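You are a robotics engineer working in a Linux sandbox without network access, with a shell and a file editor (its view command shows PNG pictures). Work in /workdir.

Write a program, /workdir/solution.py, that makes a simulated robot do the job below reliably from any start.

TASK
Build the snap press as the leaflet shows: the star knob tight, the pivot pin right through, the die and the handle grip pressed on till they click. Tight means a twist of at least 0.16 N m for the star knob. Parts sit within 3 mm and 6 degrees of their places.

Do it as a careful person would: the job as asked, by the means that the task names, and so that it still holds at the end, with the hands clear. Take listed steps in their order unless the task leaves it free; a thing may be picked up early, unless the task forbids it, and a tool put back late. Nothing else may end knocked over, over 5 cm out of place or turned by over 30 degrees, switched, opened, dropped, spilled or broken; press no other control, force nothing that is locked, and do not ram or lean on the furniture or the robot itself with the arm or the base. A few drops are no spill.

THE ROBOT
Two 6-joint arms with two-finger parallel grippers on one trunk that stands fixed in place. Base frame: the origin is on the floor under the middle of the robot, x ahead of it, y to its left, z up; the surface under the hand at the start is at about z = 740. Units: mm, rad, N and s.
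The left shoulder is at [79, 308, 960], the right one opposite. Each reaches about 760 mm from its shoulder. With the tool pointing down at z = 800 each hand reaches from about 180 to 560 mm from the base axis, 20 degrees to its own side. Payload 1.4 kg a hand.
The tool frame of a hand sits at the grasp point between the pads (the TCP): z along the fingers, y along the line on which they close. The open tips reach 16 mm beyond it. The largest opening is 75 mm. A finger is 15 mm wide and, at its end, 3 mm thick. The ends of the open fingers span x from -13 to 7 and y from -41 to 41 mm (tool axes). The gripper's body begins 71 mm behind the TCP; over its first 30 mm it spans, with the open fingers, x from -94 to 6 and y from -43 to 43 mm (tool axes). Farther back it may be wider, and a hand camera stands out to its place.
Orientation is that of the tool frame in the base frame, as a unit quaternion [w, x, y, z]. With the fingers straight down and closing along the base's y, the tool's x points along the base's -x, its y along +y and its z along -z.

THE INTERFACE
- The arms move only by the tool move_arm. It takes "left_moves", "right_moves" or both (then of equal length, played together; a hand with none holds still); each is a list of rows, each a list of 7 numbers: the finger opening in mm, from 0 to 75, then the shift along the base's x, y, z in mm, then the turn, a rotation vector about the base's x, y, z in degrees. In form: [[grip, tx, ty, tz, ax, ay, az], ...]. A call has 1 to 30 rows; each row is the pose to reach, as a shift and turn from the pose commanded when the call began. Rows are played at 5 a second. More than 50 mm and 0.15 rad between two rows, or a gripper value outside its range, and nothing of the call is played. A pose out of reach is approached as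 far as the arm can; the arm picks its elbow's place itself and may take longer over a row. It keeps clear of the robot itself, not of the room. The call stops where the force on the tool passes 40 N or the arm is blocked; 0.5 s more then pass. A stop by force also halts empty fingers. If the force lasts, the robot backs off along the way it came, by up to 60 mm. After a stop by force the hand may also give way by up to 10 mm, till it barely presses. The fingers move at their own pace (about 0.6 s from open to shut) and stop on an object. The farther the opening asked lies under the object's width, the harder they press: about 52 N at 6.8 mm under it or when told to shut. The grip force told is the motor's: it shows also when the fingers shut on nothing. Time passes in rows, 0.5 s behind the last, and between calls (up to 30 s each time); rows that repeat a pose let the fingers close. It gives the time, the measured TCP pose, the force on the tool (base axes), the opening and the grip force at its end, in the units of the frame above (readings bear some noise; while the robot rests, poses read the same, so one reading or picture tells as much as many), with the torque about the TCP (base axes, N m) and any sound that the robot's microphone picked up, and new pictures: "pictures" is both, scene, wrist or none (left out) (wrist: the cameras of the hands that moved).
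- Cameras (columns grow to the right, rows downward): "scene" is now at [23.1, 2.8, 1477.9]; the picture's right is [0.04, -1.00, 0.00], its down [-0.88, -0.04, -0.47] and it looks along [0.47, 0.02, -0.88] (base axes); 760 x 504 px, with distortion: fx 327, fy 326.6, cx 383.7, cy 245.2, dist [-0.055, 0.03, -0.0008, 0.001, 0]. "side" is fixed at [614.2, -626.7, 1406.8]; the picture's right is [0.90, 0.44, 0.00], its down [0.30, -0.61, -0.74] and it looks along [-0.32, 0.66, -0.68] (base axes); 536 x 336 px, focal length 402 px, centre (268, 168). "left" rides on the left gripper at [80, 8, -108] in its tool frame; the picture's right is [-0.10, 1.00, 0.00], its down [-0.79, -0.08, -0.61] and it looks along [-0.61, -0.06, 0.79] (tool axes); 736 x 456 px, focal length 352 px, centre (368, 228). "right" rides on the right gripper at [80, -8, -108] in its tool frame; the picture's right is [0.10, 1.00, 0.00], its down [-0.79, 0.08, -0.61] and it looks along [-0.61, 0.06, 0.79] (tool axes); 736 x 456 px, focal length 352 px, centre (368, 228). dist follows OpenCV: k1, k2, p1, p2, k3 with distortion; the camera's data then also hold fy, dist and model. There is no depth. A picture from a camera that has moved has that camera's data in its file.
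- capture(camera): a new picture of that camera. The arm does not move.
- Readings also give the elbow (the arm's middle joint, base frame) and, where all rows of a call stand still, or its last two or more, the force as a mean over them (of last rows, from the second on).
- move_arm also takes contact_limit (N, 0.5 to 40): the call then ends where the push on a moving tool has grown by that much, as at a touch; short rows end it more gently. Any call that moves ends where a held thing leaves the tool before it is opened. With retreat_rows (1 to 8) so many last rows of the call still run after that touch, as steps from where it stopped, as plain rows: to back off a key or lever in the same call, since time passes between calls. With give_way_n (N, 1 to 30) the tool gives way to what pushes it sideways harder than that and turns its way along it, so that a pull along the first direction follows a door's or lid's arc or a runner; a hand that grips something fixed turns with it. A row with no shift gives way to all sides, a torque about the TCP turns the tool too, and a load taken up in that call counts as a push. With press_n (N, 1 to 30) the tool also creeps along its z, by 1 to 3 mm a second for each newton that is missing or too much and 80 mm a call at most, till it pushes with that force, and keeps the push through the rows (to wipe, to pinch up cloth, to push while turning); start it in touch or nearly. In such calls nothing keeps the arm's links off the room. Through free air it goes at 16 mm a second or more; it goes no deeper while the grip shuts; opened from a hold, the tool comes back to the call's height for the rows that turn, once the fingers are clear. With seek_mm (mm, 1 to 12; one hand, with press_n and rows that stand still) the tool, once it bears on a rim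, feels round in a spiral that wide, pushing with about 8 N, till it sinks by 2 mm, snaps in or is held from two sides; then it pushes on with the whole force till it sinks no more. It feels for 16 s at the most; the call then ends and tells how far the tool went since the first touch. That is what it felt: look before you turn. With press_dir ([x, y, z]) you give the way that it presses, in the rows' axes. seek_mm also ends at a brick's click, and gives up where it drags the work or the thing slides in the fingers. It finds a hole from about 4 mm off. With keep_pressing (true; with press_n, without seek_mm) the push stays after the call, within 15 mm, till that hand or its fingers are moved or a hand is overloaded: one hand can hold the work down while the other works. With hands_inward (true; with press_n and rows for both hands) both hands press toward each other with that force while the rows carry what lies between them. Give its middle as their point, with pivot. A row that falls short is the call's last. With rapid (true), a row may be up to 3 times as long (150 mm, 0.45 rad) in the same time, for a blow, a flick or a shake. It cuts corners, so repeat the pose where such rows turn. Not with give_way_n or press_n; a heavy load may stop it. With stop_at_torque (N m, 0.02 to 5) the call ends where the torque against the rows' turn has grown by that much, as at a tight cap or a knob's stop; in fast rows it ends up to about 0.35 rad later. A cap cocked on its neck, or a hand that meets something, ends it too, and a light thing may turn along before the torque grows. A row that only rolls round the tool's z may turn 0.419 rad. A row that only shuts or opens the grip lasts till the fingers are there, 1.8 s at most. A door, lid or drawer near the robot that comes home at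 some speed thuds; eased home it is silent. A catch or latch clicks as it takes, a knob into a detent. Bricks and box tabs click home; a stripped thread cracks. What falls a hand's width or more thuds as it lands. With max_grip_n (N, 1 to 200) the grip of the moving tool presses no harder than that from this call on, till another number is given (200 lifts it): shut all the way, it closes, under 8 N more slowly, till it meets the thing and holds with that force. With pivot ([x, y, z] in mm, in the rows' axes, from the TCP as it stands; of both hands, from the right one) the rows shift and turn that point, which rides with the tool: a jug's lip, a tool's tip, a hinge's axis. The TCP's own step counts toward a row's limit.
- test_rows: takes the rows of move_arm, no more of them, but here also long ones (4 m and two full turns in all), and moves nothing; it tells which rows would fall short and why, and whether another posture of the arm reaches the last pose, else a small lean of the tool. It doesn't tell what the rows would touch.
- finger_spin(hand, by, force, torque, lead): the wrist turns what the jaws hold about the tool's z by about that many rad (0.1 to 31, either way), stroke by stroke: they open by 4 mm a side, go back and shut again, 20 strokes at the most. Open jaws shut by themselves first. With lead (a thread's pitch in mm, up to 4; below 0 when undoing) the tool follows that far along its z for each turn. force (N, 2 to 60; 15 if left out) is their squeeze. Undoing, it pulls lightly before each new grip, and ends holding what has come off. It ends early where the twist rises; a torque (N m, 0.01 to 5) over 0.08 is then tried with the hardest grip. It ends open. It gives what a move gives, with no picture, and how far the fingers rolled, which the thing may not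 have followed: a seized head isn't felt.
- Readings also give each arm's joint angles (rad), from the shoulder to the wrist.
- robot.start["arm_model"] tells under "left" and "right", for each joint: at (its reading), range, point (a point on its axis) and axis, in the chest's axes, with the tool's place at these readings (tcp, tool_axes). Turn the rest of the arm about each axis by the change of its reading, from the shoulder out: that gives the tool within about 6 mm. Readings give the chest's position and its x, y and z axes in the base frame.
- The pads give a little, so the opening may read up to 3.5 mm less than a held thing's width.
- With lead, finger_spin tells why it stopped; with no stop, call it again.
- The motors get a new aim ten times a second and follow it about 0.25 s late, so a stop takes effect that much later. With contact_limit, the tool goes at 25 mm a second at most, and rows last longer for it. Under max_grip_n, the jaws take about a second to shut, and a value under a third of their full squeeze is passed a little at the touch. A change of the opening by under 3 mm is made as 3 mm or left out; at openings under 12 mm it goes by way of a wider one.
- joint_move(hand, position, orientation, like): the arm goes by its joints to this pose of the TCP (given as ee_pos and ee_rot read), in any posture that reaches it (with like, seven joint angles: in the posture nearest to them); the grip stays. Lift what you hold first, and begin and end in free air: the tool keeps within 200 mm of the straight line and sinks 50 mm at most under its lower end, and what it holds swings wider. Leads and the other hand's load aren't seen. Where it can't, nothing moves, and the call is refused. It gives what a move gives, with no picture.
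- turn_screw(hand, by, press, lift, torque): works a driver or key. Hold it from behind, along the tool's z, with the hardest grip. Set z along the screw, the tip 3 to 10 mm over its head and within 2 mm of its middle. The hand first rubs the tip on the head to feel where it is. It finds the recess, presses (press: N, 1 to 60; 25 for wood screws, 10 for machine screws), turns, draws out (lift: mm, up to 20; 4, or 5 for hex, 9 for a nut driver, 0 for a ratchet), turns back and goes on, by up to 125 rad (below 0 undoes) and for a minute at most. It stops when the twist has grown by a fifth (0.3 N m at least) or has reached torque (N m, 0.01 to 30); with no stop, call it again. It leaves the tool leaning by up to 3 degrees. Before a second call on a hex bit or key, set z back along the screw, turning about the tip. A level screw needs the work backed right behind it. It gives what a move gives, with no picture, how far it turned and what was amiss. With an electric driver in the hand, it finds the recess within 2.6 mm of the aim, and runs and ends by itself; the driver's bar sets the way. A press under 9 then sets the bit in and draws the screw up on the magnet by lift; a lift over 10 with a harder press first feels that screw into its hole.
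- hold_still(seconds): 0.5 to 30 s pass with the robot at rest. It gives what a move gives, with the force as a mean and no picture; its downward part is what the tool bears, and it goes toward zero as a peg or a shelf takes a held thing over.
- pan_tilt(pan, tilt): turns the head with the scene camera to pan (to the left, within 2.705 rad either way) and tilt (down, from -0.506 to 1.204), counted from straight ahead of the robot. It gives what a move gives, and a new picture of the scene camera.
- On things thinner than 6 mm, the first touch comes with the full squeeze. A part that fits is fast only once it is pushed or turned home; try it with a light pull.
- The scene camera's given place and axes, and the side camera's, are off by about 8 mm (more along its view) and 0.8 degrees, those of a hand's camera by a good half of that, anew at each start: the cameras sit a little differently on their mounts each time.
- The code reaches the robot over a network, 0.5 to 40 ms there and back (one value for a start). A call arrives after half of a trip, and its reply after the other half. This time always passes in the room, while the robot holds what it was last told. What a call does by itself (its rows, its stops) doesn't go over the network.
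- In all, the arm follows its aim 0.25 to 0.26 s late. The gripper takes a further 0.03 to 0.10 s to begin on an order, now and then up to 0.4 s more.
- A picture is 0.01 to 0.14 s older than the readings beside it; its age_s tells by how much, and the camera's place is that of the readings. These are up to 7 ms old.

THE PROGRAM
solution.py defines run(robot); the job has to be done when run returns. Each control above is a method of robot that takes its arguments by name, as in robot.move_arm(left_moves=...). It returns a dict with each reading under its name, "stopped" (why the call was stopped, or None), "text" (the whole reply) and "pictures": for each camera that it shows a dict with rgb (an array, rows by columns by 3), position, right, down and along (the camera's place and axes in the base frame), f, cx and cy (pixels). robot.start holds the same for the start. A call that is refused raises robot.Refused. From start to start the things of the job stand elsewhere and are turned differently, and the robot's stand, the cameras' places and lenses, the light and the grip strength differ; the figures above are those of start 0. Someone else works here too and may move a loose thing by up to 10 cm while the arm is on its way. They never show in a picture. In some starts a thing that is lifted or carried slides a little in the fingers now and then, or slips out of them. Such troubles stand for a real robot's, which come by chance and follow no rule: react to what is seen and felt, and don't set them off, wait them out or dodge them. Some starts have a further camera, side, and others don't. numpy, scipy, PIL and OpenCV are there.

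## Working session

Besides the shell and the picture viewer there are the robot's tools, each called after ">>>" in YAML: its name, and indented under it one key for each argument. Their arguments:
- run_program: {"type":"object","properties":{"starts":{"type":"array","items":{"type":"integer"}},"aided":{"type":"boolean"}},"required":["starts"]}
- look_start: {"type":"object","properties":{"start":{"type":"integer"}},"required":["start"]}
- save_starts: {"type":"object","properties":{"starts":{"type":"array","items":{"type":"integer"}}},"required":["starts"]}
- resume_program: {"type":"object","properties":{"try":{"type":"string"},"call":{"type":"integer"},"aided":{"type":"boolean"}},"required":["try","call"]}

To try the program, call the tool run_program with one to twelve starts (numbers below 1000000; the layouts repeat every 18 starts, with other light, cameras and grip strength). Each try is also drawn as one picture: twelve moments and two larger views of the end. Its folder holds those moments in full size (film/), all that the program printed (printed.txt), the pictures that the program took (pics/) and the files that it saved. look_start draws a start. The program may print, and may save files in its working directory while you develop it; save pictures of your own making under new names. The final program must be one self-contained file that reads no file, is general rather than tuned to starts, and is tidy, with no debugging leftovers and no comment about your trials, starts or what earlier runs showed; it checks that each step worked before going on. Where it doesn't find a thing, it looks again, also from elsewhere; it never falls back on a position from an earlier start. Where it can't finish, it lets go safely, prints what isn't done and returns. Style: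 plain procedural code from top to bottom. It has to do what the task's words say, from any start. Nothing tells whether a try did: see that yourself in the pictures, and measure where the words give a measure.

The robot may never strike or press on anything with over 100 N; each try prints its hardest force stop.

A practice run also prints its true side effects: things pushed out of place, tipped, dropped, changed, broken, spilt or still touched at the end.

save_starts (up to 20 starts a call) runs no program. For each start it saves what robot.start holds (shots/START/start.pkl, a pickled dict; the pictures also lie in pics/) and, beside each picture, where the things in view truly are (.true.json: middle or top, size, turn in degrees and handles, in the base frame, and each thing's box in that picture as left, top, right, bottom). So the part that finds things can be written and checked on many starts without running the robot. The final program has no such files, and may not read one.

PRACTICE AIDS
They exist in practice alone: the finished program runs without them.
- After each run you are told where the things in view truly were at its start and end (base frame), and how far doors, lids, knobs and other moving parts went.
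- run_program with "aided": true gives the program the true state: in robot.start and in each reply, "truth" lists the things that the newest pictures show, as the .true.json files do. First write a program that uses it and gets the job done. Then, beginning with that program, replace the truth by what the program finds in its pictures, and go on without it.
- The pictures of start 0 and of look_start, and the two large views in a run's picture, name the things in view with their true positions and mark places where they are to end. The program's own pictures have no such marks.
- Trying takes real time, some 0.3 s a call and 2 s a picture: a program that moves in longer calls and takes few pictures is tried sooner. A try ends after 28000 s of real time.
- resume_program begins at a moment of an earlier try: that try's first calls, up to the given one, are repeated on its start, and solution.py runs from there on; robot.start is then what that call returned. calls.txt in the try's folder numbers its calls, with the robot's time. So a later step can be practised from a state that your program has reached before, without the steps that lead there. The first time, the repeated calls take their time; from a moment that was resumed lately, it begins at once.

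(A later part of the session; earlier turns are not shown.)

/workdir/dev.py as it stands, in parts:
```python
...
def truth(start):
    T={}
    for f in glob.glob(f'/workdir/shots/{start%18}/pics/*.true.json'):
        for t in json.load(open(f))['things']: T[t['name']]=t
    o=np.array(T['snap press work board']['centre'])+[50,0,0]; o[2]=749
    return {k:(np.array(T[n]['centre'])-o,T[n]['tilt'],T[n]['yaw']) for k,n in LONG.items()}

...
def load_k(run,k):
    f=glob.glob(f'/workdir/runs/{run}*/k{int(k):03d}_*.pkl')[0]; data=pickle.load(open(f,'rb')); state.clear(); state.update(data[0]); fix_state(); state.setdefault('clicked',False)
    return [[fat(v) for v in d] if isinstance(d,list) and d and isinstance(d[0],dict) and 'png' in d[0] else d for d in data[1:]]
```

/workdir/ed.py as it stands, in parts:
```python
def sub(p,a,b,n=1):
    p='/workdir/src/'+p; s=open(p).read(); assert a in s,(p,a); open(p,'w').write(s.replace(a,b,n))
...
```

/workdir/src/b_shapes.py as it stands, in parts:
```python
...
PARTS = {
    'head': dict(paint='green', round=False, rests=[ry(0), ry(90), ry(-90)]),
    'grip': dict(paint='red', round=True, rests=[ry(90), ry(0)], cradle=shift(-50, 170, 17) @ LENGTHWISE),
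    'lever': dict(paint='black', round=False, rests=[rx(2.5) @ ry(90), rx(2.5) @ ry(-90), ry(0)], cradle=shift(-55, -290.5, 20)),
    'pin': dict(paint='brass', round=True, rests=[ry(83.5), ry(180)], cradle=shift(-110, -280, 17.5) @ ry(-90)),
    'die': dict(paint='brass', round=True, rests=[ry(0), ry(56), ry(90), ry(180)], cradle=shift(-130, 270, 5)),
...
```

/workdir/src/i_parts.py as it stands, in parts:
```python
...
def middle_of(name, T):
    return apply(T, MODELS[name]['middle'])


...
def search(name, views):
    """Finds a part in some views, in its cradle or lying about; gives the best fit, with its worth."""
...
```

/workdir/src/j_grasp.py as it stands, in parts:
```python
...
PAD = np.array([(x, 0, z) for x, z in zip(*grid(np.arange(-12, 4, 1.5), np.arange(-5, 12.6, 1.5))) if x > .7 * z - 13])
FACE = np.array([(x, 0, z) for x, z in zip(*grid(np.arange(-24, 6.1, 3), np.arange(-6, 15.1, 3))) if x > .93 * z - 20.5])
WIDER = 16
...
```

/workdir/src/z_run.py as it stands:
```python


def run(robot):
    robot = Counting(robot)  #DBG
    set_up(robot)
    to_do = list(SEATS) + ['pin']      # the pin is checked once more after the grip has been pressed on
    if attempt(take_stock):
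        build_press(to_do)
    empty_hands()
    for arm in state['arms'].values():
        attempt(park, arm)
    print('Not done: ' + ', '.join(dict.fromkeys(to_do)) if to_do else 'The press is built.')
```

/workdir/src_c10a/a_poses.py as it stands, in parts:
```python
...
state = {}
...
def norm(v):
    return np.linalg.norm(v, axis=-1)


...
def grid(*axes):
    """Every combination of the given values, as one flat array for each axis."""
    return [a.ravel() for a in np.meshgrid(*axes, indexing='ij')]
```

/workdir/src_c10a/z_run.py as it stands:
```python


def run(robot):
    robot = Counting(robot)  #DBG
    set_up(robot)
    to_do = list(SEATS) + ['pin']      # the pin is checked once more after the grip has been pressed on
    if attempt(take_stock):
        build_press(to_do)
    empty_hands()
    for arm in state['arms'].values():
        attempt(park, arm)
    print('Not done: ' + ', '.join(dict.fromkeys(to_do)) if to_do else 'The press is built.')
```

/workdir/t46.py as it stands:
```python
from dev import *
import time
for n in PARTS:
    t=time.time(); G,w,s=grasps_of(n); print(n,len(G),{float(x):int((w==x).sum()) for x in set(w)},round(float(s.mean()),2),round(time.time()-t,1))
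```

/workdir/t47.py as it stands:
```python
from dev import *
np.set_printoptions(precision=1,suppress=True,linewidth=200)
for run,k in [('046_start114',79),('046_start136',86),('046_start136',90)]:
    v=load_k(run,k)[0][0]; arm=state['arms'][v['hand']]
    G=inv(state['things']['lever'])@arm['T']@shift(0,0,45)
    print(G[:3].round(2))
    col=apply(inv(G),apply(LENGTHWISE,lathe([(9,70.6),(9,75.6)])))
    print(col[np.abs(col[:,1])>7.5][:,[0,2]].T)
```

```bash
cd /workdir && cat src/d_arm.py src/e_plan.py src/f_move.py
```

```text
# ------------------------------------------------------------------ the arms' geometry

SIDE = {'left': 1, 'right': -1}
OTHER = {'left': 'right', 'right': 'left'}
DOWN = ry(180)
LINKS = [(2, shift(0, 0, 0)), (1, shift(20, 0, 0)), (1, shift(0, 0, 264)),
         (1, shift(245, 0, 60)), (0, shift(0, 0, -74)), (2, shift(0, 0, 0))]
UPPER, FORE, CROOK = 264, math.hypot(245, 60), math.atan2(245, 60)
FLANGE = shift(-44, 0, -166.3) @ DOWN
LOW = np.array([-2.5, -1.536, -1.536, -3.107, -1.536, -2.059])
HIGH = np.array([2.5, 2.059, 1.483, -.035, 1.536, 2.059])
MIDDLE = np.array([0, .3, .1, -.6, 0, 0])
MASSES = [(1, (0, 0, 132), 1.2), (2, (122, 0, 30), .9), (3, (0, 0, 0), .4), (4, (0, 0, 0), .35),
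          (6, (-44, 0, -90), .7)]

# What is calibrated for each arm, and how far off each figure may be at first.
FOOT, TOOL, OFFSET, SCALE, SAG, SLACK = (slice(k, k + 6) for k in range(0, 36, 6))
DOUBT = np.r_[[20] * 3, [.02] * 3, [6] * 3, [.015] * 3, [.045] * 6, [.008] * 6,
              [1e-5, .002, .004, .005, .005, 1e-5], [.0015] * 6]
USUAL = np.zeros(36)
USUAL[SAG] = 0, .001, .004, .005, .005, 0


def chain(q):
    """Frames of the six links and the tool, seen from the arm's foot."""
    q = np.asarray(q, float)
    T, frames = np.eye(4), []
    for k, (axis, link) in enumerate(LINKS):
        T = T @ link @ spin(axis, q[..., k])
        frames.append(T)
    return np.stack(frames + [T @ FLANGE], -3)


def unchain(T):
    """Joint angles for tool poses seen from the arm's foot, and their room to the limits."""
    wrist = (T @ inv(FLANGE))[..., :3, 3]
    yaw = np.arctan2(wrist[..., 1], wrist[..., 0])
    M = spin(2, -yaw) @ T @ DOWN
    pitch = np.arctan2(M[..., 0, 2], M[..., 2, 2])
    x = np.hypot(wrist[..., 0], wrist[..., 1]) + 74 * np.sin(pitch) - 20
    z = wrist[..., 2] + 74 * np.cos(pitch)
    span = np.hypot(x, z)
    bend = np.arccos(np.clip((span ** 2 - UPPER ** 2 - FORE ** 2) / (2 * UPPER * FORE), -1, 1))
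    shoulder = np.arctan2(x, z) - np.arctan2(FORE * np.sin(bend), UPPER + FORE * np.cos(bend))
    elbow = bend - CROOK
    q = np.stack([yaw, shoulder, elbow, pitch - shoulder - elbow,
                  -np.arcsin(np.clip(M[..., 1, 2], -1, 1)), np.arctan2(M[..., 1, 0], M[..., 1, 1])], -1)
    return q, np.minimum(joint_room(q), (UPPER + FORE - span) / 100)


def joint_room(q):
    return np.minimum(q - LOW, HIGH - q).min(-1)


def screws(frames):
    """How the tool shifts and turns for each joint's turn: six columns in the frames' axes."""
    axes = np.array([frames[k, :3, axis] for k, (axis, _) in enumerate(LINKS)])
    return np.c_[np.cross(axes, frames[6, :3, 3] - frames[:6, :3, 3]), axes].T


def weight_torques(q, load):
    """The torques in N m with which the arm's weight, and a load (its place in the tool and its mass), pull on the joints."""
    frames = chain(q)
    axes = screws(frames)[3:].T
    torque = np.zeros(6)
    for link, centre, mass in MASSES + [(6, load[:3], load[3])]:
        lever = apply(frames[link], centre) - frames[:6, :3, 3]
        torque += (np.arange(6) <= link) * np.sum(np.cross(lever, -UP * mass * .00981) * axes, 1)
    return torque


def error_terms(q, way, load):
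    """What each joint's offset, scale, sag and slack are multiplied by."""
    return np.array([np.ones(6), q - MIDDLE, weight_torques(q, load), way])


def joint_error(arm, q, way=np.zeros(6), load=NO_LOAD):
    """How far the joints truly stand from their readings q."""
    return np.sum(arm['model'][OFFSET.start:].reshape(4, 6) * error_terms(q, way, load), 0)


def foot(arm):
    return state['site'] @ arm['foot'] @ step(arm['model'][FOOT])


def frames_at(arm, q):
    """Link and tool frames in the work frame, for true joint angles."""
    frames = foot(arm) @ chain(q)
    frames[..., 6, :, :] = frames[..., 6, :, :] @ step(arm['model'][TOOL])
    return frames


def tool_at(arm, q):
    return frames_at(arm, q)[..., 6, :, :]


def joints_for(arm, T):
    """True joint angles for tool poses in the work frame, and their room to the limits."""
    q, room = unchain(inv(foot(arm)) @ T @ inv(step(arm['model'][TOOL])))
    read = q - arm['model'][OFFSET]
    span = np.sqrt(UPPER ** 2 + FORE ** 2 + 2 * UPPER * FORE * np.cos(read[..., 2] + CROOK))
    return q, np.minimum(np.minimum(room, joint_room(read)), (UPPER + FORE - span) / 100)


def read_joints(reply, hand):
    """A hand's joint readings in the convention of chain(), sharpened by its position reading."""
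    s, r = SIDE[hand], reply[hand + '_joint angles']
    q = np.array([-s * r[0], r[1], r[3] - math.pi / 2, r[4] - math.pi / 2, s * (r[5] - math.pi / 2), s * r[6]])
    frames = shift(60, 300 * s, 960) @ chain(q)
    J = screws(frames)[:3]
    miss = reply[hand + '_ee_pos'] - frames[6, :3, 3]
    return q + J.T @ np.linalg.solve(J @ J.T + np.eye(3) * 300 ** 2, miss)


# ------------------------------------------------------------------ keeping clear

def block(x0, x1, y0, y1, z0, z1):
    return build(solid(slab(x0, x1, y0, y1, z0, z1), 'none'))


def finger_balls():
    """Balls that fill the finger on the +y side, for a closed hand."""
    balls = []
    for z in (13.2, 8, 2, -5, -13, -23, -35, -48, -70):
        front, back, outer = (np.interp(-z, -FINGER[:, 0], FINGER[:, k]) for k in (1, 2, 3))
        r = max(outer / 2, 1.6)
        count = min(4, int((front - back) / 7) + 2)
        balls += [(x, r, z, r) for x in np.linspace(back + r, front + 1 - r, count)]
    return np.array(balls)


FINGER_BALLS = finger_balls()
HAND_BALLS = np.array([(x, y, -80, 17) for x in (-81, -56, -31, -7) for y in (-34, -11, 11, 34)]
                      + [(-44, 0, z, 34) for z in (-110, -135, -160)] + [(-85, 0, -105, 22)]
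                      + [(x, 0, -128, 11) for x in (0, 20, 40, 60)] + [(87, 0, -118, 26)], float)
LINK_BALLS = {3: [(0, 0, 0, 46), (0, 0, -74, 40), (62, 0, -70, 44)],
              2: [(x, 0, 60, 46) for x in (0, 60, 120, 180)],
              1: [(0, 0, z, 50) for z in (264, 210, 140, 70, 0)]}
STAND = block(-300, 100, -300, 300, -130, -65)
POLE = block(-90, 30, -50, 50, 890, 1600)
FAR = 40.


def balls_at(arm, q, opening, held=None):
    """Centres and radii of the balls that stand for an arm, for rows of joint angles (and of openings)."""
    frames = frames_at(arm, np.atleast_2d(q))
    groups = [(6, FINGER_BALLS), (6, FINGER_BALLS * [1, -1, 1, 1]), (6, HAND_BALLS)]
    if held:
        skin = apply(held['T'], MODELS[held['name']]['skin'])
        groups.append((6, np.c_[skin, np.zeros(len(skin))]))
    groups += [(link, np.array(balls, float)) for link, balls in LINK_BALLS.items()]
    centres = [placed(frames[:, link], balls[:, :3]) for link, balls in groups]
    apart = frames[:, None, 6, :3, 1] * np.reshape(opening, (-1, 1, 1)) / 2
    centres[:2] = centres[0] + apart, centres[1] - apart
    return np.concatenate(centres, 1), np.concatenate([balls[:, 3] for _, balls in groups])


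def distance_to(world, points, radii=0.):
    """How far balls are from the nearest solid of the world, up to FAR."""
    flat, radii = points.reshape(-1, 3), np.broadcast_to(radii, points.shape[:-1]).ravel()
    best, reach = np.full(len(flat), FAR), radii + FAR
    for model, T in world:
        corners = apply(T, model['V'])
        low, high = corners.min(0), corners.max(0)
        near = np.nonzero(flat[:, 2] < high[2] + reach)[0]
        for k in (1, 0):
            near = near[np.abs(flat[near, k] - (low[k] + high[k]) / 2) < (high[k] - low[k]) / 2 + reach[near]]
        local = apply(inv(T), flat[near])
        for solid_ in model['solids']:
            corner = solid_['corner']
            x, y, z = (np.abs(local - solid_['middle'])[:, solid_['order']] - solid_['half'] + [corner, corner, 0]).T
            side = np.hypot(np.maximum(x, 0), np.maximum(y, 0)) + np.minimum(np.maximum(x, y), 0) - corner
            away = np.hypot(np.maximum(side, 0), np.maximum(z, 0)) + np.minimum(np.maximum(side, z), 0)
            best[near] = np.minimum(best[near], away - radii[near])
    return best.reshape(points.shape[:-1])


def surroundings(*without):
    """Everything that an arm must not touch, as models with their poses; a lost part counts where it was last seen."""
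    things = [(MODELS[name], T) for name, T in {**state['last_seen'], **state['things']}.items() if name not in without]
    robot = [(STAND, foot(arm)) for arm in state['arms'].values()] + [(POLE, state['site'])]
    return things + robot + list(state['fixtures'].values())


def clearance(arm, q, world, opening=None, held=None, alone=False, beside=None):
    """The least gap between an arm and the world, itself and (unless alone) the other arm."""
    centres, radii = balls_at(arm, q, arm['opening'] if opening is None else opening, held)
    least = distance_to(world, centres[:, :-3], radii[:-3]).min(1)
    hand = np.nonzero(radii > 10)[0][:-sum(map(len, LINK_BALLS.values()))]
    pairs = [(hand, centres[:, -3:], radii[-3:] - 15)]
    if not alone:
        other = partner_of(arm)
        theirs, sizes = balls_at(other, other['q'] if beside is None else beside, other['width'])
        near = (sizes > 4) & (norm(theirs[0, :, None] - centres[:, -11]).min(1) < 400)
        pairs.append((np.nonzero(radii > 4)[0], theirs[:, near], sizes[near] + 15))
    for mine, theirs, sizes in pairs:
        if len(sizes):
            a = centres[:, mine]
            square = np.sum(a * a, -1)[..., None] + np.sum(theirs ** 2, -1)[:, None] - 2 * a @ np.swapaxes(theirs, 1, 2)
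            least = np.minimum(least, (np.sqrt(np.maximum(square, 0)) - radii[mine, None] - sizes).min((1, 2)))
    return least


LEVERAGE = np.array([600, 600, 450, 260, 190, 130])


def travel(a, b):
    """About how far any point of an arm goes between two sets of joint angles."""
    return norm((a - b) * LEVERAGE)


def find_path(arm, goal, world, margin):
    """Joint angles that lead clear of everything from where the arm is to goal, or None."""
    ends = np.array([arm['q'], goal])
    centres, radii = balls_at(arm, ends, arm['opening'], arm['held'])
    touched = [distance_to([item], centres[:, :-3], radii[:-3]).min() < 1 for item in world]
    groups = [[item for item, t in zip(world, touched) if not t]] + [[item] for item, t in zip(world, touched) if t]

    def gaps(q):
        """The gaps to the world: first to most of it, then to each thing that is touched at an end of the way."""
        return np.array([clearance(arm, q, group, held=arm['held'], alone=k > 0) for k, group in enumerate(groups)])
    end_gaps = gaps(ends).T[..., None]

    def free(a, b):
        q = np.linspace(a, b, int(travel(a, b) / 12) + 2)
        wanted = np.min([g - 1.5 + .12 * travel(q, e) for e, g in zip(ends, end_gaps)], 0)
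        return np.all(gaps(q) >= np.minimum(wanted, margin))
    if free(*ends):
        return list(ends)
    nodes = [ends]
    for T in tool_at(arm, ends):
        inward = unit((foot(arm)[:3, 3] - T[:3, 3]) * [1, 1, 0])
        q, room = joints_for(arm, np.array([pose(None, UP * up + inward * back) @ T for up, back in
                                            zip(*grid([30, 70, 120, 180, 240], [0, 40, 100]))]))
        nodes.append(q[room > .02])
    nodes.append(np.linspace(*ends, 7)[rng.integers(0, 7, 90)] + rng.normal(0, .3, (90, 6)) - [0, .25, 0, 0, 0, 0])
    nodes.append(np.linspace(*ends, 3)[rng.integers(0, 3, 20)] * [1, 0, 0, 0, 0, 1] + [0, -.1, -.1, -.3, 0, 0])
    extra = np.vstack(nodes[1:])
    extra = extra[joint_room(extra - arm['model'][OFFSET]) > .03]
    nodes = np.vstack([ends, extra[gaps(extra).min(0) > margin]])
    length = travel(nodes[:, None], nodes) + 60
    tried = set()
    for _ in range(150):
        cost, before = dijkstra(length, indices=0, return_predecessors=True)
        if cost[1] > 1e5:
            break
        route = [1]
        while route[0]:
            route.insert(0, before[route[0]])
        for a, b in zip(route, route[1:]):
            if (a, b) not in tried and not free(nodes[a], nodes[b]):
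                length[a, b] = length[b, a] = 1e6
                break
            tried.add((a, b))
        else:
            return list(nodes[route])
    return None


# ------------------------------------------------------------------ moving

STIFFNESS = np.array([80, 80, 80, 10, 10, 10.])


class Setback(Exception):
    """Something did not go as planned; the step may be tried again."""


def partner_of(arm):
    return state['arms'][OTHER[arm['hand']]]


def take_readings(reply):
    """Notes where both arms are after a call, and whether something has clicked."""
    heard = ' '.join(line for line in reply.get('text', '').splitlines() if line.startswith('heard'))
    state['clicked'] = (state['clicked'] or 'snap' in heard or 'click' in heard) and 'pop' not in heard
    for hand, arm in state['arms'].items():
        read = read_joints(reply, hand)
        arm['way'] = np.clip(arm['way'] + (read - arm.get('read', read)) / .004, -1, 1)
        arm['read'], arm['width'] = read, float(reply[hand + '_grip_width'])
        arm['force'] = state['site'][:3, :3] @ reply[hand + '_contact_force']
        arm['moment'] = state['site'][:3, :3] @ reply[hand + '_moment']
        place_arm(arm)


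def place_arm(arm):
    arm['q'] = arm['read'] + joint_error(arm, arm['read'], arm['way'], arm['load'])
    arm['T'] = tool_at(arm, arm['q'])
    if arm['held']:
        state['things'][arm['held']['name']] = arm['T'] @ arm['held']['T']


def droop(arm, q):
    """How far the soft joints give under the weight of what the hand holds."""
    return (weight_torques(q, arm['load']) - weight_torques(q, NO_LOAD)) / STIFFNESS


def aim_for(arm, q):
    """What the joints have to be told, to stand truly at q."""
    return q - joint_error(arm, q - arm['model'][OFFSET], load=arm['load']) - droop(arm, q)


def rows_for(arm, aims, opening):
    start = arm['foot'] @ chain(arm['aim'])[6]
    return [np.r_[opening, T[:3, 3] - start[:3, 3], np.degrees(rotvec(T[:3, :3] @ start[:3, :3].T))].tolist()
            for T in arm['foot'] @ chain(aims)[:, 6]]


def rows_between(a, b, pace):
    """Joint angles from a to b, near enough to each other for one row each."""
    T = chain(np.linspace(a, b, 21))[:, 6]
    moved = norm(np.diff(T[:, :3, 3], axis=0)).max() * 20
    turned = norm(rotvec(T[1:, :3, :3] @ np.swapaxes(T[:-1, :3, :3], 1, 2))).max() * 20
    return list(np.linspace(a, b, int(max(moved / pace, turned / min(.14, pace / 150))) + 2)[1:])


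def play(arm, aims, other_aim=None, pace=46, **options):
    """Commands joint readings, one after the other, while the other arm may go to an aim of its own."""
    other = partner_of(arm)
    aims = [row for a, b in zip([arm['aim']] + aims, aims) for row in rows_between(a, b, pace)]
    for first in range(0, len(aims), 30):
        parts = [(arm, np.array(aims[first:first + 30]))]
        if other_aim is not None:
            parts.append((other, np.linspace(other['aim'], other_aim, len(parts[0][1]) + 1)[1:]))
        moves = {each['hand'] + '_moves': rows_for(each, part, each['opening']) for each, part in parts}
        reply = state['robot'].move_arm(**moves, **options)
        take_readings(reply)
        fell_short = reply['stopped'] or 'out of reach' in reply['text']
        for each, part in parts:
            each['aim'] = each['read'] if fell_short else part[-1]
        trace(arm, moves, reply)  #DBG
        if arm['held'] and arm['width'] < arm['held']['width'] - 6:
            name = arm['held']['name']
            arm.update(held=None, load=NO_LOAD)
            lose(name, fall=300)
            raise Setback('the %s has slipped from the fingers' % name)
        if fell_short:
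            break
    return reply


def move_to(arm, q, margin=15, **options):
    """Takes an arm through free air to the true joint angles q."""
    world = surroundings(arm['held'] and arm['held']['name'])
    path = find_path(arm, q, world, margin) or find_path(arm, q, world, margin / 2)
    if path is None:
        raise Setback('no free way for the %s arm' % arm['hand'])
    corners, aims = [arm['aim']] + [aim_for(arm, q) for q in path[1:]], []
    for a, b in zip(corners, corners[1:]):
        rows = rows_between(a, b, 30 if arm['held'] else 42)
        aims += [(a + rows[0]) / 2] + rows[:-1] + [(b + ([a] + rows)[-2]) / 2, b]
    reply = play(arm, aims + aims[-1:], **options)
    if reply['stopped']:
        raise Setback('the %s arm was stopped: %s' % (arm['hand'], reply['stopped']))
    return reply


def commanded(arm):
    """The pose that the tool has been told to take."""
    q = arm['q']
    for _ in range(3):
        q = q + arm['aim'] - aim_for(arm, q)
    return tool_at(arm, q)


def follow(arm, poses, **options):
    """Commands the tool through poses, one row each."""
    q, room = joints_for(arm, np.array(poses))
    if room.min() < -.02:
        raise Setback('the %s arm does not reach far enough' % arm['hand'])
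    return play(arm, [aim_for(arm, angles) for angles in q], **options)


def glide(arm, T, pace=10, **options):
    """Commands the tool along a straight line to pose T."""
    start = commanded(arm)
    way = gap(start, T)
    rows = int(max(norm(way[:3]) / pace, norm(way[3:]) / .1)) + 1
    return follow(arm, [start @ step(way * k / rows) for k in range(1, rows + 1)], **options)


def settle(arm, T, within=1.):
    """Makes up for what the soft joints leave between the tool and pose T; gives up where it bears on something."""
    for _ in range(5):
        miss = gap(arm['T'], T)
        if norm(miss[:3]) < within and norm(miss[3:]) < within * .01:
            return
        glide(arm, commanded(arm) @ step(.8 * miss))
        if norm(gap(arm['T'], commanded(arm))[:3]) > 13:
            note('bears', arm['hand'], six(gap(T, arm['T'])), arm['force'])  #DBG
            glide(arm, arm['T'])
            return


def approach(arm, T, within):
    """Takes the tool straight to pose T, and makes sure that nothing has held it up."""
    if norm(gap(arm['T'], T)[:3]) > 4:
        glide(arm, commanded(arm) @ inv(arm['T']) @ T)
    settle(arm, T, within)
    if norm(gap(arm['T'], T)[:3]) > 6:
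        raise Setback('something is in the way of the %s hand' % arm['hand'])


def set_opening(arm, opening, **options):
    arm['opening'] = float(opening)
    return play(arm, [arm['aim']] * 2, **options)


def attempt(action, *arguments):
    """Does a step and tells whether it worked."""
    try:
        action(*arguments)
        return True
    except (Setback, state['robot'].Refused) as setback:
        print('Setback:', setback)
        note('SETBACK', setback, keep('setback'))  #DBG
        return False


def park(arm):
    """Takes an arm out of the way; if the other arm hems it in, that one goes first."""
    def withdraw(which):
        q = np.array([.75 * SIDE[which['hand']], -.2, .25, -.25, 0, 0])
        if travel(which['q'], q) > 60:
            move_to(which, q)
    if not attempt(withdraw, arm):
        withdraw(partner_of(arm))
        withdraw(arm)


def ready_fingers(arm, opening, **options):
    """Sets empty fingers to an opening; the arm is parked first if they would touch something where they are."""
    openings = np.linspace(arm['opening'], opening, 6)
    if opening != arm['opening'] and clearance(arm, [arm['q']] * 6, surroundings(), openings, alone=True).min() < 5:
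        park(arm)
    set_opening(arm, opening, **options)


def pushing(arm, T, force, point):
    """What the joints have to be told, to push with a force at a point while the tool stands at pose T."""
    q = joints_for(arm, T)[0]
    frames = frames_at(arm, q)
    wrench = np.r_[force, np.cross(point - frames[6, :3, 3], force)] / 1000
    return aim_for(arm, q) + screws(frames).T @ wrench / STIFFNESS


def bear(arm, poses, force, point, **options):
    """Commands the tool through poses while it pushes with a force at a point."""
    return play(arm, [pushing(arm, T, force, point) for T in poses], pace=20, **options)
```

```bash
cd /workdir && python3 t47.py; python3 t46.py; cat build.sh; cat src/y_debug.py
```

```text
[[ 0.   1.   0.2  0.3]
 [ 1.   0.  -0.1 93.5]
 [-0.1  0.2 -1.   6.5]]
[[-21.5 -20.9 -21.2 -21.6 -21.9 -22.2 -22.5 -21.8 -16.5 -16.  -16.3 -16.6 -17.  -17.3 -17.6 -16.9]
 [ 11.2  14.8  12.8  10.5   8.2   5.9   4.    8.8  10.4  14.1  12.    9.8   7.4   5.2   3.2   8.1]]
[[ 0.   1.   0.2 -0.2]
 [ 1.   0.  -0.2 93.2]
 [-0.2  0.2 -1.   6.4]]
[[-20.4 -19.6 -20.  -20.5 -21.  -21.5 -21.9 -20.9 -15.5 -14.7 -15.1 -15.6 -16.1 -16.6 -17.  -16. ]
 [ 12.5  16.   13.9  11.7   9.4   7.2   5.2  10.2  11.5  14.9  12.9  10.6   8.3   6.1   4.2   9.2]]
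[[ 0.1  1.   0.1 -1. ]
 [ 0.8  0.  -0.6 95.7]
 [-0.6  0.2 -0.8  1.3]]
[[-18.8 -17.5 -16.4 -17.9 -19.2 -20.6 -22.7 -21.5 -20.2 -14.7 -13.4 -12.3 -13.8 -15.1 -16.5 -18.6 -17.4 -16.1]
 [ 16.8  18.7  20.3  18.1  16.2  14.3  11.3  13.   14.9  14.   15.8  17.4  15.2  13.3  11.4   8.4  10.1  12. ]]
head 3066 {38.0: 1106, 28.0: 1057, 30.0: 903} 0.56 0.7
grip 1163 {23.0: 1163} 0.87 0.1
lever 3092 {24.0: 755, 10.9: 1667, 11.4: 670} 0.68 0.5
pin 600 {15.0: 600} 0.57 0.1
die 654 {22.0: 654} 0.61 0.1
ram 628 {16.2: 161, 29.0: 467} 0.46 0.1
spring 687 {28.0: 687} 0.82 0.0
knob 698 {31.0: 698} 0.84 0.1
#!/bin/bash
cat src/[a-y]_*.py ${1:-src/z_run.py} > solution.py


import pickle, time, os  #DBG
np.set_printoptions(precision=2, suppress=True, linewidth=200)  #DBG
_log = []  #DBG
def note(*a):  #DBG
    a = [round(float(x), 2) if isinstance(x, (float, np.floating)) else x for x in a]  #DBG
    _log.append(' '.join(map(str, ['[%d %.0f]' % (state.get('calls', 0), time.process_time())] + a)))  #DBG
    with open('notes.txt', 'a') as f: f.write(_log[-1] + '\n')  #DBG
def trace(arm, rows, reply):  #DBG
    state['calls'] = state.get('calls', 0) + 1  #DBG
    h = arm['hand']  #DBG
    with open('trace.pkl', 'ab') as f: pickle.dump((state['calls'], h, arm['aim'], arm['read'], reply[h + '_contact_force'], reply[h + '_moment'], arm['width'], reply[h + '_grasp_force'], reply['t']), f)  #DBG
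    known = ('t:', 'chest', 'head pan', 'stops so far') + tuple(a + b for a in SIDE for b in ('_ee_', '_contact', '_mean', '_moment', '_grip', '_grasp', '_joint', '_elbow', ' joints allow'))  #DBG
    more = [l for l in reply['text'].split('\n') if l and not l.startswith(known)]  #DBG
    if more: note('TEXT', more, {k: v for k, v in reply.items() if 'sound' in k})  #DBG
    if reply['stopped'] or 'out of reach' in reply['text']:  #DBG
        note('STOP', arm['hand'], reply['stopped'], [l for l in reply['text'].split('\n') if 'reach' in l], arm['force'], arm['read'])  #DBG
def slim(view):  #DBG
    v = {k: x for k, x in view.items() if isinstance(k, str) and k not in PAINTS + ['edges', 'image', 'rgb', 'contrast']}  #DBG
    v['png'] = cv2.imencode('.png', view['rgb'])[1]  #DBG
    return v  #DBG
def plain_state():  #DBG
    s = {k: x for k, x in state.items() if k not in ('robot', 'views')}  #DBG
    s['arms'] = {h: {**a, 'sightings': [{k: v[k] for k in ('hand', 'read', 'way', 'load', 'sighting')} for v in a['sightings']]} for h, a in s['arms'].items()}  #DBG
    return s  #DBG
_count = [0]  #DBG
def keep(tag, *things):  #DBG
    _count[0] += 1  #DBG
    things = [[slim(v) for v in t] if isinstance(t, list) and t and isinstance(t[0], dict) and 'rgb' in t[0] else t for t in things]  #DBG
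    pickle.dump((plain_state(), *things), open('k%03d_%s.pkl' % (_count[0], tag), 'wb'))  #DBG
    return 'k%03d@%d' % (_count[0], state.get('all', 0))  #DBG
def six(d): return np.r_[d[:3], np.degrees(d[3:])].round(1)  #DBG
class Counting:  #DBG
    def __init__(self, robot): self.robot, self.start = robot, robot.start  #DBG
    def __getattr__(self, name):  #DBG
        if name == 'Refused': return self.robot.Refused  #DBG
        state['all'] = state.get('all', 0) + 1  #DBG
        return getattr(self.robot, name)  #DBG
def restore(robot, run, k):  #DBG
    import glob  #DBG
    state.update(pickle.load(open(glob.glob('/workdir/runs/%s*/k%03d_*.pkl' % (run, k))[0], 'rb'))[0]); state.setdefault('clicked', False); state['robot'] = Counting(robot); _count[0] = k  #DBG
    fix_state()  #DBG
    note('restored', state['all'], [a['read'] - read_joints(robot.start, h) for h, a in state['arms'].items() if h + '_ee_pos' in robot.start])  #DBG
def fix_state():  #DBG
    for a in state['arms'].values():  #DBG
        if a['held']: a['held'].setdefault('seen', a['held']['grasp'])  #DBG
    state['last_seen'] = {n: T if np.ndim(T) == 2 else pose(None, T - MODELS[n]['middle'] - 300 * UP) for n, T in state.get('last_seen', {}).items() if n not in state['things']}  #DBG
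    if 'press' in state['things']: del state['things']['press']; state['things'].update(base=np.eye(4), board=np.eye(4))  #DBG
    state['fixtures'].pop('unseen', 0); state['fixtures']['board'] = block(*BOARD, TABLE_Z, 0), np.eye(4)  #DBG
    for a in state['arms'].values():  #DBG
        for v in [a] + a['sightings']:  #DBG
            if np.ndim(v.get('load', 0)) == 0: v['load'] = np.array([0, 0, 0, v.get('load', 0)])  #DBG
def old_gaze(run):  #DBG
    import glob  #DBG
    state['gaze'] = .05, 1.02, pickle.load(open(glob.glob('/workdir/runs/%s*/k*_survey.pkl' % run)[0], 'rb'))[1][0]['camera']  #DBG
```

```bash
cd /workdir && python3 - <<'E'
from ed import sub
sub('j_grasp.py',"grid(np.arange(-24, 6.1, 3), np.arange(-6, 15.1, 3))) if x > .93 * z - 20.5])","grid(np.arange(-30, 6.1, 2), np.arange(-6, 15.1, 3))) if x > .93 * z - 28])")
E
python3 t46.py
cat > t48.py <<'E'
from dev import *
import dev,sys,time,io,contextlib
np.set_printoptions(precision=2,suppress=True,linewidth=200)
for d in sorted(sum([glob.glob('runs/%s*'%a) for a in sys.argv[1:]],[])):
    run=d[5:]; st=int(run.split('start')[1])
    ks=glob.glob(d+'/k*_survey.pkl')
    if not ks: continue
    views=load_k(run,ks[0].split('/k')[-1][:3])[0]; tr=truth(st); out=[]
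    for name in PARTS: state['things'].pop(name,None)
    t=time.time()
    for name in PARTS:
        with contextlib.redirect_stdout(io.StringIO()): f=search(name,views)
        if f['worth']>.45: state['things'][name]=f['T']
        dd=norm((middle_of(name,f['T'])-tr[name][0])[:2])
        out.append('%s %.2f d%.0f%s'%(name,f['worth'],dd,'!!' if dd>8 or f['worth']<.45 else ''))
    print(run,st%18,' | '.join(out),round(time.time()-t),flush=True)
E
(python3 t48.py 046 042 > /tmp/a.txt 2>&1 &) ; timeout 550 python3 t48.py 045 039; cat /tmp/a.txt
```

```text
head 3036 {38.0: 1106, 28.0: 1034, 30.0: 896} 0.56 0.7
grip 1163 {23.0: 1163} 0.87 0.1
lever 2926 {24.0: 755, 10.9: 1510, 11.4: 661} 0.7 0.5
pin 600 {15.0: 600} 0.57 0.1
die 654 {22.0: 654} 0.61 0.1
ram 600 {16.2: 133, 29.0: 467} 0.46 0.1
spring 687 {28.0: 687} 0.82 0.0
knob 698 {31.0: 698} 0.84 0.1
039_start90 0 head 0.74 d1 | grip 1.06 d0 | lever 1.03 d1 | pin 0.84 d0 | die 0.57 d0 | ram 0.77 d1 | spring 0.72 d1 | knob 0.65 d0 29
039_start91 1 head 0.73 d1 | grip 1.07 d0 | lever 0.97 d0 | pin 0.80 d1 | die 0.70 d0 | ram 0.64 d0 | spring 0.65 d1 | knob 0.53 d0 28
039_start92 2 head 0.60 d0 | grip 1.06 d0 | lever 1.11 d0 | pin 0.91 d0 | die 0.64 d1 | ram 0.69 d0 | spring 0.76 d1 | knob 0.73 d0 28
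039_start93 3 head 0.76 d1 | grip 1.06 d0 | lever 0.89 d1 | pin 0.82 d0 | die 0.62 d1 | ram 0.64 d0 | spring 0.59 d1 | knob 0.54 d0 31
045_start103 13 head 0.70 d2 | grip 1.11 d0 | lever 1.00 d0 | pin 0.86 d0 | die 0.79 d0 | ram 0.67 d1 | spring 0.68 d1 | knob 0.74 d0 30
045_start105 15 head 0.72 d1 | grip 1.07 d1 | lever 0.92 d0 | pin 0.95 d0 | die 0.65 d0 | ram 0.66 d0 | spring 0.76 d2 | knob 0.70 d0 31
045_start106 16 head 0.65 d1 | grip 1.05 d0 | lever 0.78 d0 | pin 0.73 d0 | die 0.57 d0 | ram 0.54 d1 | spring 0.55 d1 | knob 0.66 d0 30
045_start117 9 head 0.60 d1 | grip 1.08 d0 | lever 1.04 d0 | pin 0.93 d0 | die 0.68 d1 | ram 0.76 d0 | spring 0.71 d0 | knob 0.69 d0 29
045_start118 10 head 0.66 d1 | grip 1.08 d0 | lever 0.78 d1 | pin 0.73 d0 | die 0.74 d1 | ram 0.70 d0 | spring 0.66 d1 | knob 0.67 d0 33
042_start100 10 head 0.78 d1 | grip 1.10 d0 | lever 1.02 d0 | pin 0.90 d0 | die 0.73 d1 | ram 0.78 d0 | spring 0.69 d1 | knob 0.69 d1 30
042_start102 12 head 0.65 d1 | grip 1.10 d0 | lever 0.89 d1 | pin 0.86 d0 | die 0.71 d1 | ram 0.68 d0 | spring 0.62 d1 | knob 0.66 d0 31
042_start96 6 head 0.51 d1 | grip 1.06 d1 | lever 0.79 d1 | pin 0.71 d1 | die 0.38 d0!! | ram 0.58 d0 | spring 0.76 d1 | knob 0.64 d1 31
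042_start99 9 head 0.52 d1 | grip 0.92 d0 | lever 0.84 d0 | pin 0.81 d0 | die 0.60 d1 | ram 0.55 d1 | spring 0.67 d0 | knob 0.71 d0 34
046_start108 0 head 0.73 d1 | grip 1.11 d0 | lever 1.05 d0 | pin 0.65 d0 | die 0.62 d1 | ram 0.76 d0 | spring 0.71 d1 | knob 0.61 d0 29
046_start114 6 head 0.70 d1 | grip 1.11 d0 | lever 0.89 d0 | pin 0.78 d0 | die 0.45 d0!! | ram 0.72 d0 | spring 0.78 d1 | knob 0.71 d0 31
046_start120 12 head 0.70 d1 | grip 1.11 d0 | lever 0.99 d0 | pin 0.97 d0 | die 0.69 d1 | ram 0.71 d0 | spring 0.66 d1 | knob 0.73 d0 30
046_start124 16 head 0.77 d0 | grip 1.11 d0 | lever 1.04 d0 | pin 1.00 d0 | die 0.74 d0 | ram 0.60 d1 | spring 0.70 d1 | knob 0.73 d0 31
```

```bash
cd /workdir && ./build.sh && python3 -c "import ast;ast.parse(open('solution.py').read())" && cp -r src src_c11a
```

```text
(no output)
```

>>> run_program:
  starts: [109,110,111,112,113]

```text
start 109: the program ran to its end; ended at 1427 s after 997 calls; force stops 0; side effects: none; picture: runs/047_start109/film.png
truly, at the start (base frame, mm): press head middle [505.0, -245.0, 792.0], turned 60.0 degrees; return spring middle [231.0, 110.0, 754.0], turned 146.0 degrees; press ram middle [219.0, 14.0, 785.0], turned -63.0 degrees; press lever middle [380.0, -237.0, 769.0], turned 72.0 degrees; pivot pin middle [300.0, -280.0, 767.0], turned -90.0 degrees; lower die middle [337.0, 272.0, 761.0], turned 30.0 degrees; star knob middle [226.0, -129.0, 751.0], turned 75.0 degrees; handle grip middle [385.0, 220.0, 766.0], turned 177.0 degrees; snap press work board middle [385.0, 0.0, 759.0], turned -90.0 degrees; snap press base middle [435.0, 3.0, 814.0], turned -90.0 degrees
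truly, at the end (base frame, mm): press head middle [437.0, -10.0, 877.0], turned -92.0 degrees; return spring middle [438.0, 41.0, 874.0], turned -139.0 degrees; press ram middle [438.0, 40.0, 849.0], turned -35.0 degrees; press lever middle [345.0, 62.0, 759.0], turned -7.0 degrees; pivot pin middle [433.0, 3.0, 906.0], turned -92.0 degrees; lower die middle [436.0, 41.0, 779.0], turned 75.0 degrees; star knob middle [436.0, -59.0, 876.0], turned -170.0 degrees; handle grip middle [355.0, 133.0, 763.0], turned -11.0 degrees; coiled strap middle [310.0, 581.0, 749.0], turned 90.0 degrees; folded orange pouch middle [410.0, 565.0, 749.0], turned -96.0 degrees; pink mailer right inner wall middle [360.0, 707.0, 741.0], turned to 0.0 degrees (shut 90.0, open 0.0); folded green pouch middle [510.0, 600.0, 749.0], turned -86.0 degrees; pink mailer right wall top middle [360.0, 740.0, 741.0], turned to 0.0 degrees (shut 90.0, open 0.0); pink mailer right front ear middle [274.0, 783.0, 741.0], turned to -0.0 degrees (shut 90.0, open 0.0); pink mailer right outer wall middle [360.0, 774.0, 741.0], turned to -0.0 degrees (shut 90.0, open 0.0)
truly, parts that move: pink mailer right inner wall turns from 90 (shut) to 0 (open) degrees: 0 at the start, 0 to 0 on the way, 0 at the end; pink mailer right wall top turns from 90 (shut) to 0 (open) degrees: 0 at the start, 0 to 0 on the way, 0 at the end; pink mailer right front ear turns from 90 (shut) to 0 (open) degrees: -0 at the start, -0 to -0 on the way, -0 at the end; pink mailer right outer wall turns from 90 (shut) to 0 (open) degrees: -0 at the start, -0 to -0 on the way, -0 at the end
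Setback: the head has slipped from the fingers
Setback: the lever has slipped from the fingers
Setback: no free way for the right arm
The press is built.

start 110: the program ran to its end; ended at 1321 s after 657 calls; force stops 0; side effects: none; picture: runs/047_start110/film.png
truly, at the start (base frame, mm): press head middle [603.0, -182.0, 787.0], turned -103.0 degrees; return spring middle [289.0, 479.0, 750.0], turned 97.0 degrees; press ram middle [568.0, 52.0, 794.0], turned 127.0 degrees; press lever middle [430.0, -137.0, 769.0], turned 73.0 degrees; pivot pin middle [350.0, -180.0, 767.0], turned -90.0 degrees; lower die middle [364.0, 450.0, 752.0], turned -76.0 degrees; star knob middle [406.0, 8.0, 760.0], turned -76.0 degrees; handle grip middle [435.0, 320.0, 766.0], turned 177.0 degrees; snap press work board middle [435.0, 100.0, 759.0], turned -90.0 degrees; snap press base middle [485.0, 102.0, 814.0], turned -90.0 degrees; snap press leaflet middle [714.0, 163.0, 873.0], turned -86.0 degrees
truly, at the end (base frame, mm): press head middle [485.0, 89.0, 877.0], turned -90.0 degrees; return spring middle [485.0, 140.0, 873.0], turned -77.0 degrees; press ram middle [485.0, 140.0, 849.0], turned 146.0 degrees; press lever middle [391.0, -120.0, 757.0], turned 178.0 degrees; pivot pin middle [350.0, -180.0, 767.0], turned -90.0 degrees; lower die middle [486.0, 140.0, 779.0], turned -68.0 degrees; star knob middle [485.0, 40.0, 876.0], turned -92.0 degrees; handle grip middle [435.0, 320.0, 766.0], turned 177.0 degrees; coiled strap middle [361.0, 681.0, 749.0], turned 90.0 degrees; folded orange pouch middle [460.0, 665.0, 749.0], turned -96.0 degrees
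truly, parts that move: pink mailer right inner wall turns from 90 (shut) to 0 (open) degrees: 0 at the start, 0 to 0 on the way, 0 at the end; pink mailer right wall top turns from 90 (shut) to 0 (open) degrees: 0 at the start, 0 to 0 on the way, 0 at the end; pink mailer right outer wall turns from 90 (shut) to 0 (open) degrees: -0 at the start, -0 to -0 on the way, -0 at the end; pink mailer right front ear turns from 90 (shut) to 0 (open) degrees: -0 at the start, -0 to -0 on the way, -0 at the end
Setback: the left arm does not reach far enough
Setback: the lever has slipped from the fingers
Setback: no way to hold the lever
Setback: no way to hold the lever
Setback: no way to hold the lever
Setback: no way to hold the lever
Setback: no way to hold the lever
Setback: no way to hold the lever
Setback: no way to hold the lever
Setback: no way to hold the lever
Not done: lever, pin, grip

start 111: the program ran to its end; ended at 1408 s after 1015 calls; force stops 0; side effects: none; picture: runs/047_start111/film.png
truly, at the start (base frame, mm): press head middle [521.0, -291.0, 792.0], turned -90.0 degrees; return spring middle [305.0, 113.0, 759.0], turned -7.0 degrees; press ram middle [299.0, 50.0, 794.0], turned -144.0 degrees; press lever middle [430.0, -237.0, 769.0], turned 76.0 degrees; pivot pin middle [350.0, -280.0, 767.0], turned -90.0 degrees; lower die middle [366.0, 316.0, 761.0], turned -179.0 degrees; star knob middle [264.0, -138.0, 756.0], turned -76.0 degrees; handle grip middle [435.0, 220.0, 766.0], turned 177.0 degrees; snap press work board middle [435.0, 0.0, 759.0], turned -90.0 degrees; snap press base middle [485.0, 2.0, 814.0], turned -90.0 degrees
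truly, at the end (base frame, mm): press head middle [486.0, -11.0, 877.0], turned -91.0 degrees; return spring middle [488.0, 40.0, 873.0], turned 19.0 degrees; press ram middle [488.0, 40.0, 849.0], turned -129.0 degrees; press lever middle [487.0, 55.0, 906.0], turned 95.0 degrees; pivot pin middle [482.0, 3.0, 906.0], turned -89.0 degrees; lower die middle [485.0, 40.0, 779.0], turned 171.0 degrees; star knob middle [485.0, -60.0, 876.0], turned 11.0 degrees; handle grip middle [487.0, 127.0, 904.0], turned 180.0 degrees; coiled strap middle [361.0, 581.0, 749.0], turned 90.0 degrees; folded orange pouch middle [460.0, 565.0, 749.0], turned -96.0 degrees; pink mailer right inner wall middle [410.0, 706.0, 741.0], turned to 0.0 degrees (shut 90.0, open 0.0); pink mailer right wall top middle [410.0, 740.0, 741.0], turned to 0.0 degrees (shut 90.0, open 0.0); pink mailer right front ear middle [324.0, 783.0, 741.0], turned to -0.0 degrees (shut 90.0, open 0.0)
truly, parts that move: pink mailer right inner wall turns from 90 (shut) to 0 (open) degrees: 0 at the start, 0 to 0 on the way, 0 at the end; pink mailer right wall top turns from 90 (shut) to 0 (open) degrees: 0 at the start, 0 to 0 on the way, 0 at the end; pink mailer right front ear turns from 90 (shut) to 0 (open) degrees: -0 at the start, -0 to -0 on the way, -0 at the end; pink mailer right outer wall turns from 90 (shut) to 0 (open) degrees: -0 at the start, -0 to -0 on the way, -0 at the end
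The press is built.

start 112: the program ran to its end; ended at 1365 s after 1010 calls; force stops 0; side effects: none; picture: runs/047_start112/film.png
truly, at the start (base frame, mm): press head middle [572.0, -143.0, 792.0], turned -99.0 degrees; return spring middle [303.0, 2.0, 759.0], turned -112.0 degrees; press ram middle [519.0, 298.0, 794.0], turned -19.0 degrees; press lever middle [430.0, -237.0, 769.0], turned 71.0 degrees; pivot pin middle [350.0, -280.0, 767.0], turned -90.0 degrees; lower die middle [362.0, 314.0, 761.0], turned -107.0 degrees; star knob middle [381.0, -223.0, 760.0], turned -46.0 degrees; handle grip middle [435.0, 220.0, 766.0], turned 177.0 degrees; snap press work board middle [435.0, 0.0, 759.0], turned -90.0 degrees; snap press base middle [485.0, 3.0, 814.0], turned -90.0 degrees
truly, at the end (base frame, mm): press head middle [486.0, -11.0, 877.0], turned -91.0 degrees; return spring middle [488.0, 40.0, 873.0], turned -129.0 degrees; press ram middle [487.0, 40.0, 849.0], turned -62.0 degrees; press lever middle [485.0, 55.0, 906.0], turned 92.0 degrees; pivot pin middle [482.0, 2.0, 906.0], turned -87.0 degrees; lower die middle [485.0, 40.0, 779.0], turned -25.0 degrees; star knob middle [485.0, -60.0, 876.0], turned 9.0 degrees; handle grip middle [485.0, 127.0, 904.0], turned 180.0 degrees; coiled strap middle [360.0, 581.0, 749.0], turned 90.0 degrees; folded orange pouch middle [460.0, 565.0, 749.0], turned -96.0 degrees; pink mailer right inner wall middle [410.0, 707.0, 741.0], turned to 0.0 degrees (shut 90.0, open 0.0); pink mailer right wall top middle [410.0, 740.0, 741.0], turned to 0.0 degrees (shut 90.0, open 0.0); pink mailer right front ear middle [324.0, 783.0, 741.0], turned to -0.0 degrees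 (shut 90.0, open 0.0)
truly, parts that move: pink mailer right front ear turns from 90 (shut) to 0 (open) degrees: -0 at the start, -0 to -0 on the way, -0 at the end; pink mailer right inner wall turns from 90 (shut) to 0 (open) degrees: 0 at the start, 0 to 0 on the way, 0 at the end; pink mailer right wall top turns from 90 (shut) to 0 (open) degrees: 0 at the start, 0 to 0 on the way, 0 at the end; pink mailer right outer wall turns from 90 (shut) to 0 (open) degrees: -0 at the start, -0 to -0 on the way, -0 at the end
Setback: no free way for the left arm
Setback: no free way for the right arm
The press is built.

start 113: the program ran to its end; ended at 1454 s after 1114 calls; force stops 0; side effects: none; picture: runs/047_start113/film.png
truly, at the start (base frame, mm): press head middle [346.0, 83.0, 792.0], turned -108.0 degrees; return spring middle [555.0, 380.0, 759.0], turned 64.0 degrees; press ram middle [611.0, 138.0, 794.0], turned 148.0 degrees; press lever middle [480.0, -137.0, 769.0], turned 81.0 degrees; pivot pin middle [400.0, -180.0, 767.0], turned -90.0 degrees; lower die middle [416.0, 412.0, 761.0], turned -5.0 degrees; star knob middle [363.0, -97.0, 760.0], turned 48.0 degrees; handle grip middle [485.0, 320.0, 766.0], turned 177.0 degrees; snap press work board middle [485.0, 100.0, 759.0], turned -90.0 degrees; snap press base middle [535.0, 102.0, 814.0], turned -90.0 degrees
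truly, at the end (base frame, mm): press head middle [536.0, 89.0, 877.0], turned -91.0 degrees; return spring middle [537.0, 140.0, 873.0], turned 45.0 degrees; press ram middle [537.0, 139.0, 849.0], turned 134.0 degrees; press lever middle [536.0, 154.0, 906.0], turned 91.0 degrees; pivot pin middle [532.0, 102.0, 906.0], turned -86.0 degrees; lower die middle [536.0, 140.0, 779.0], turned -17.0 degrees; star knob middle [535.0, 40.0, 876.0], turned 11.0 degrees; handle grip middle [536.0, 226.0, 904.0], turned 180.0 degrees; coiled strap middle [411.0, 681.0, 749.0], turned 90.0 degrees
truly, parts that move: pink mailer right inner wall turns from 90 (shut) to 0 (open) degrees: 0 at the start, 0 to 0 on the way, 0 at the end; pink mailer right wall top turns from 90 (shut) to 0 (open) degrees: 0 at the start, 0 to 0 on the way, 0 at the end; pink mailer right outer wall turns from 90 (shut) to 0 (open) degrees: -0 at the start, -0 to -0 on the way, -0 at the end
The press is built.
```

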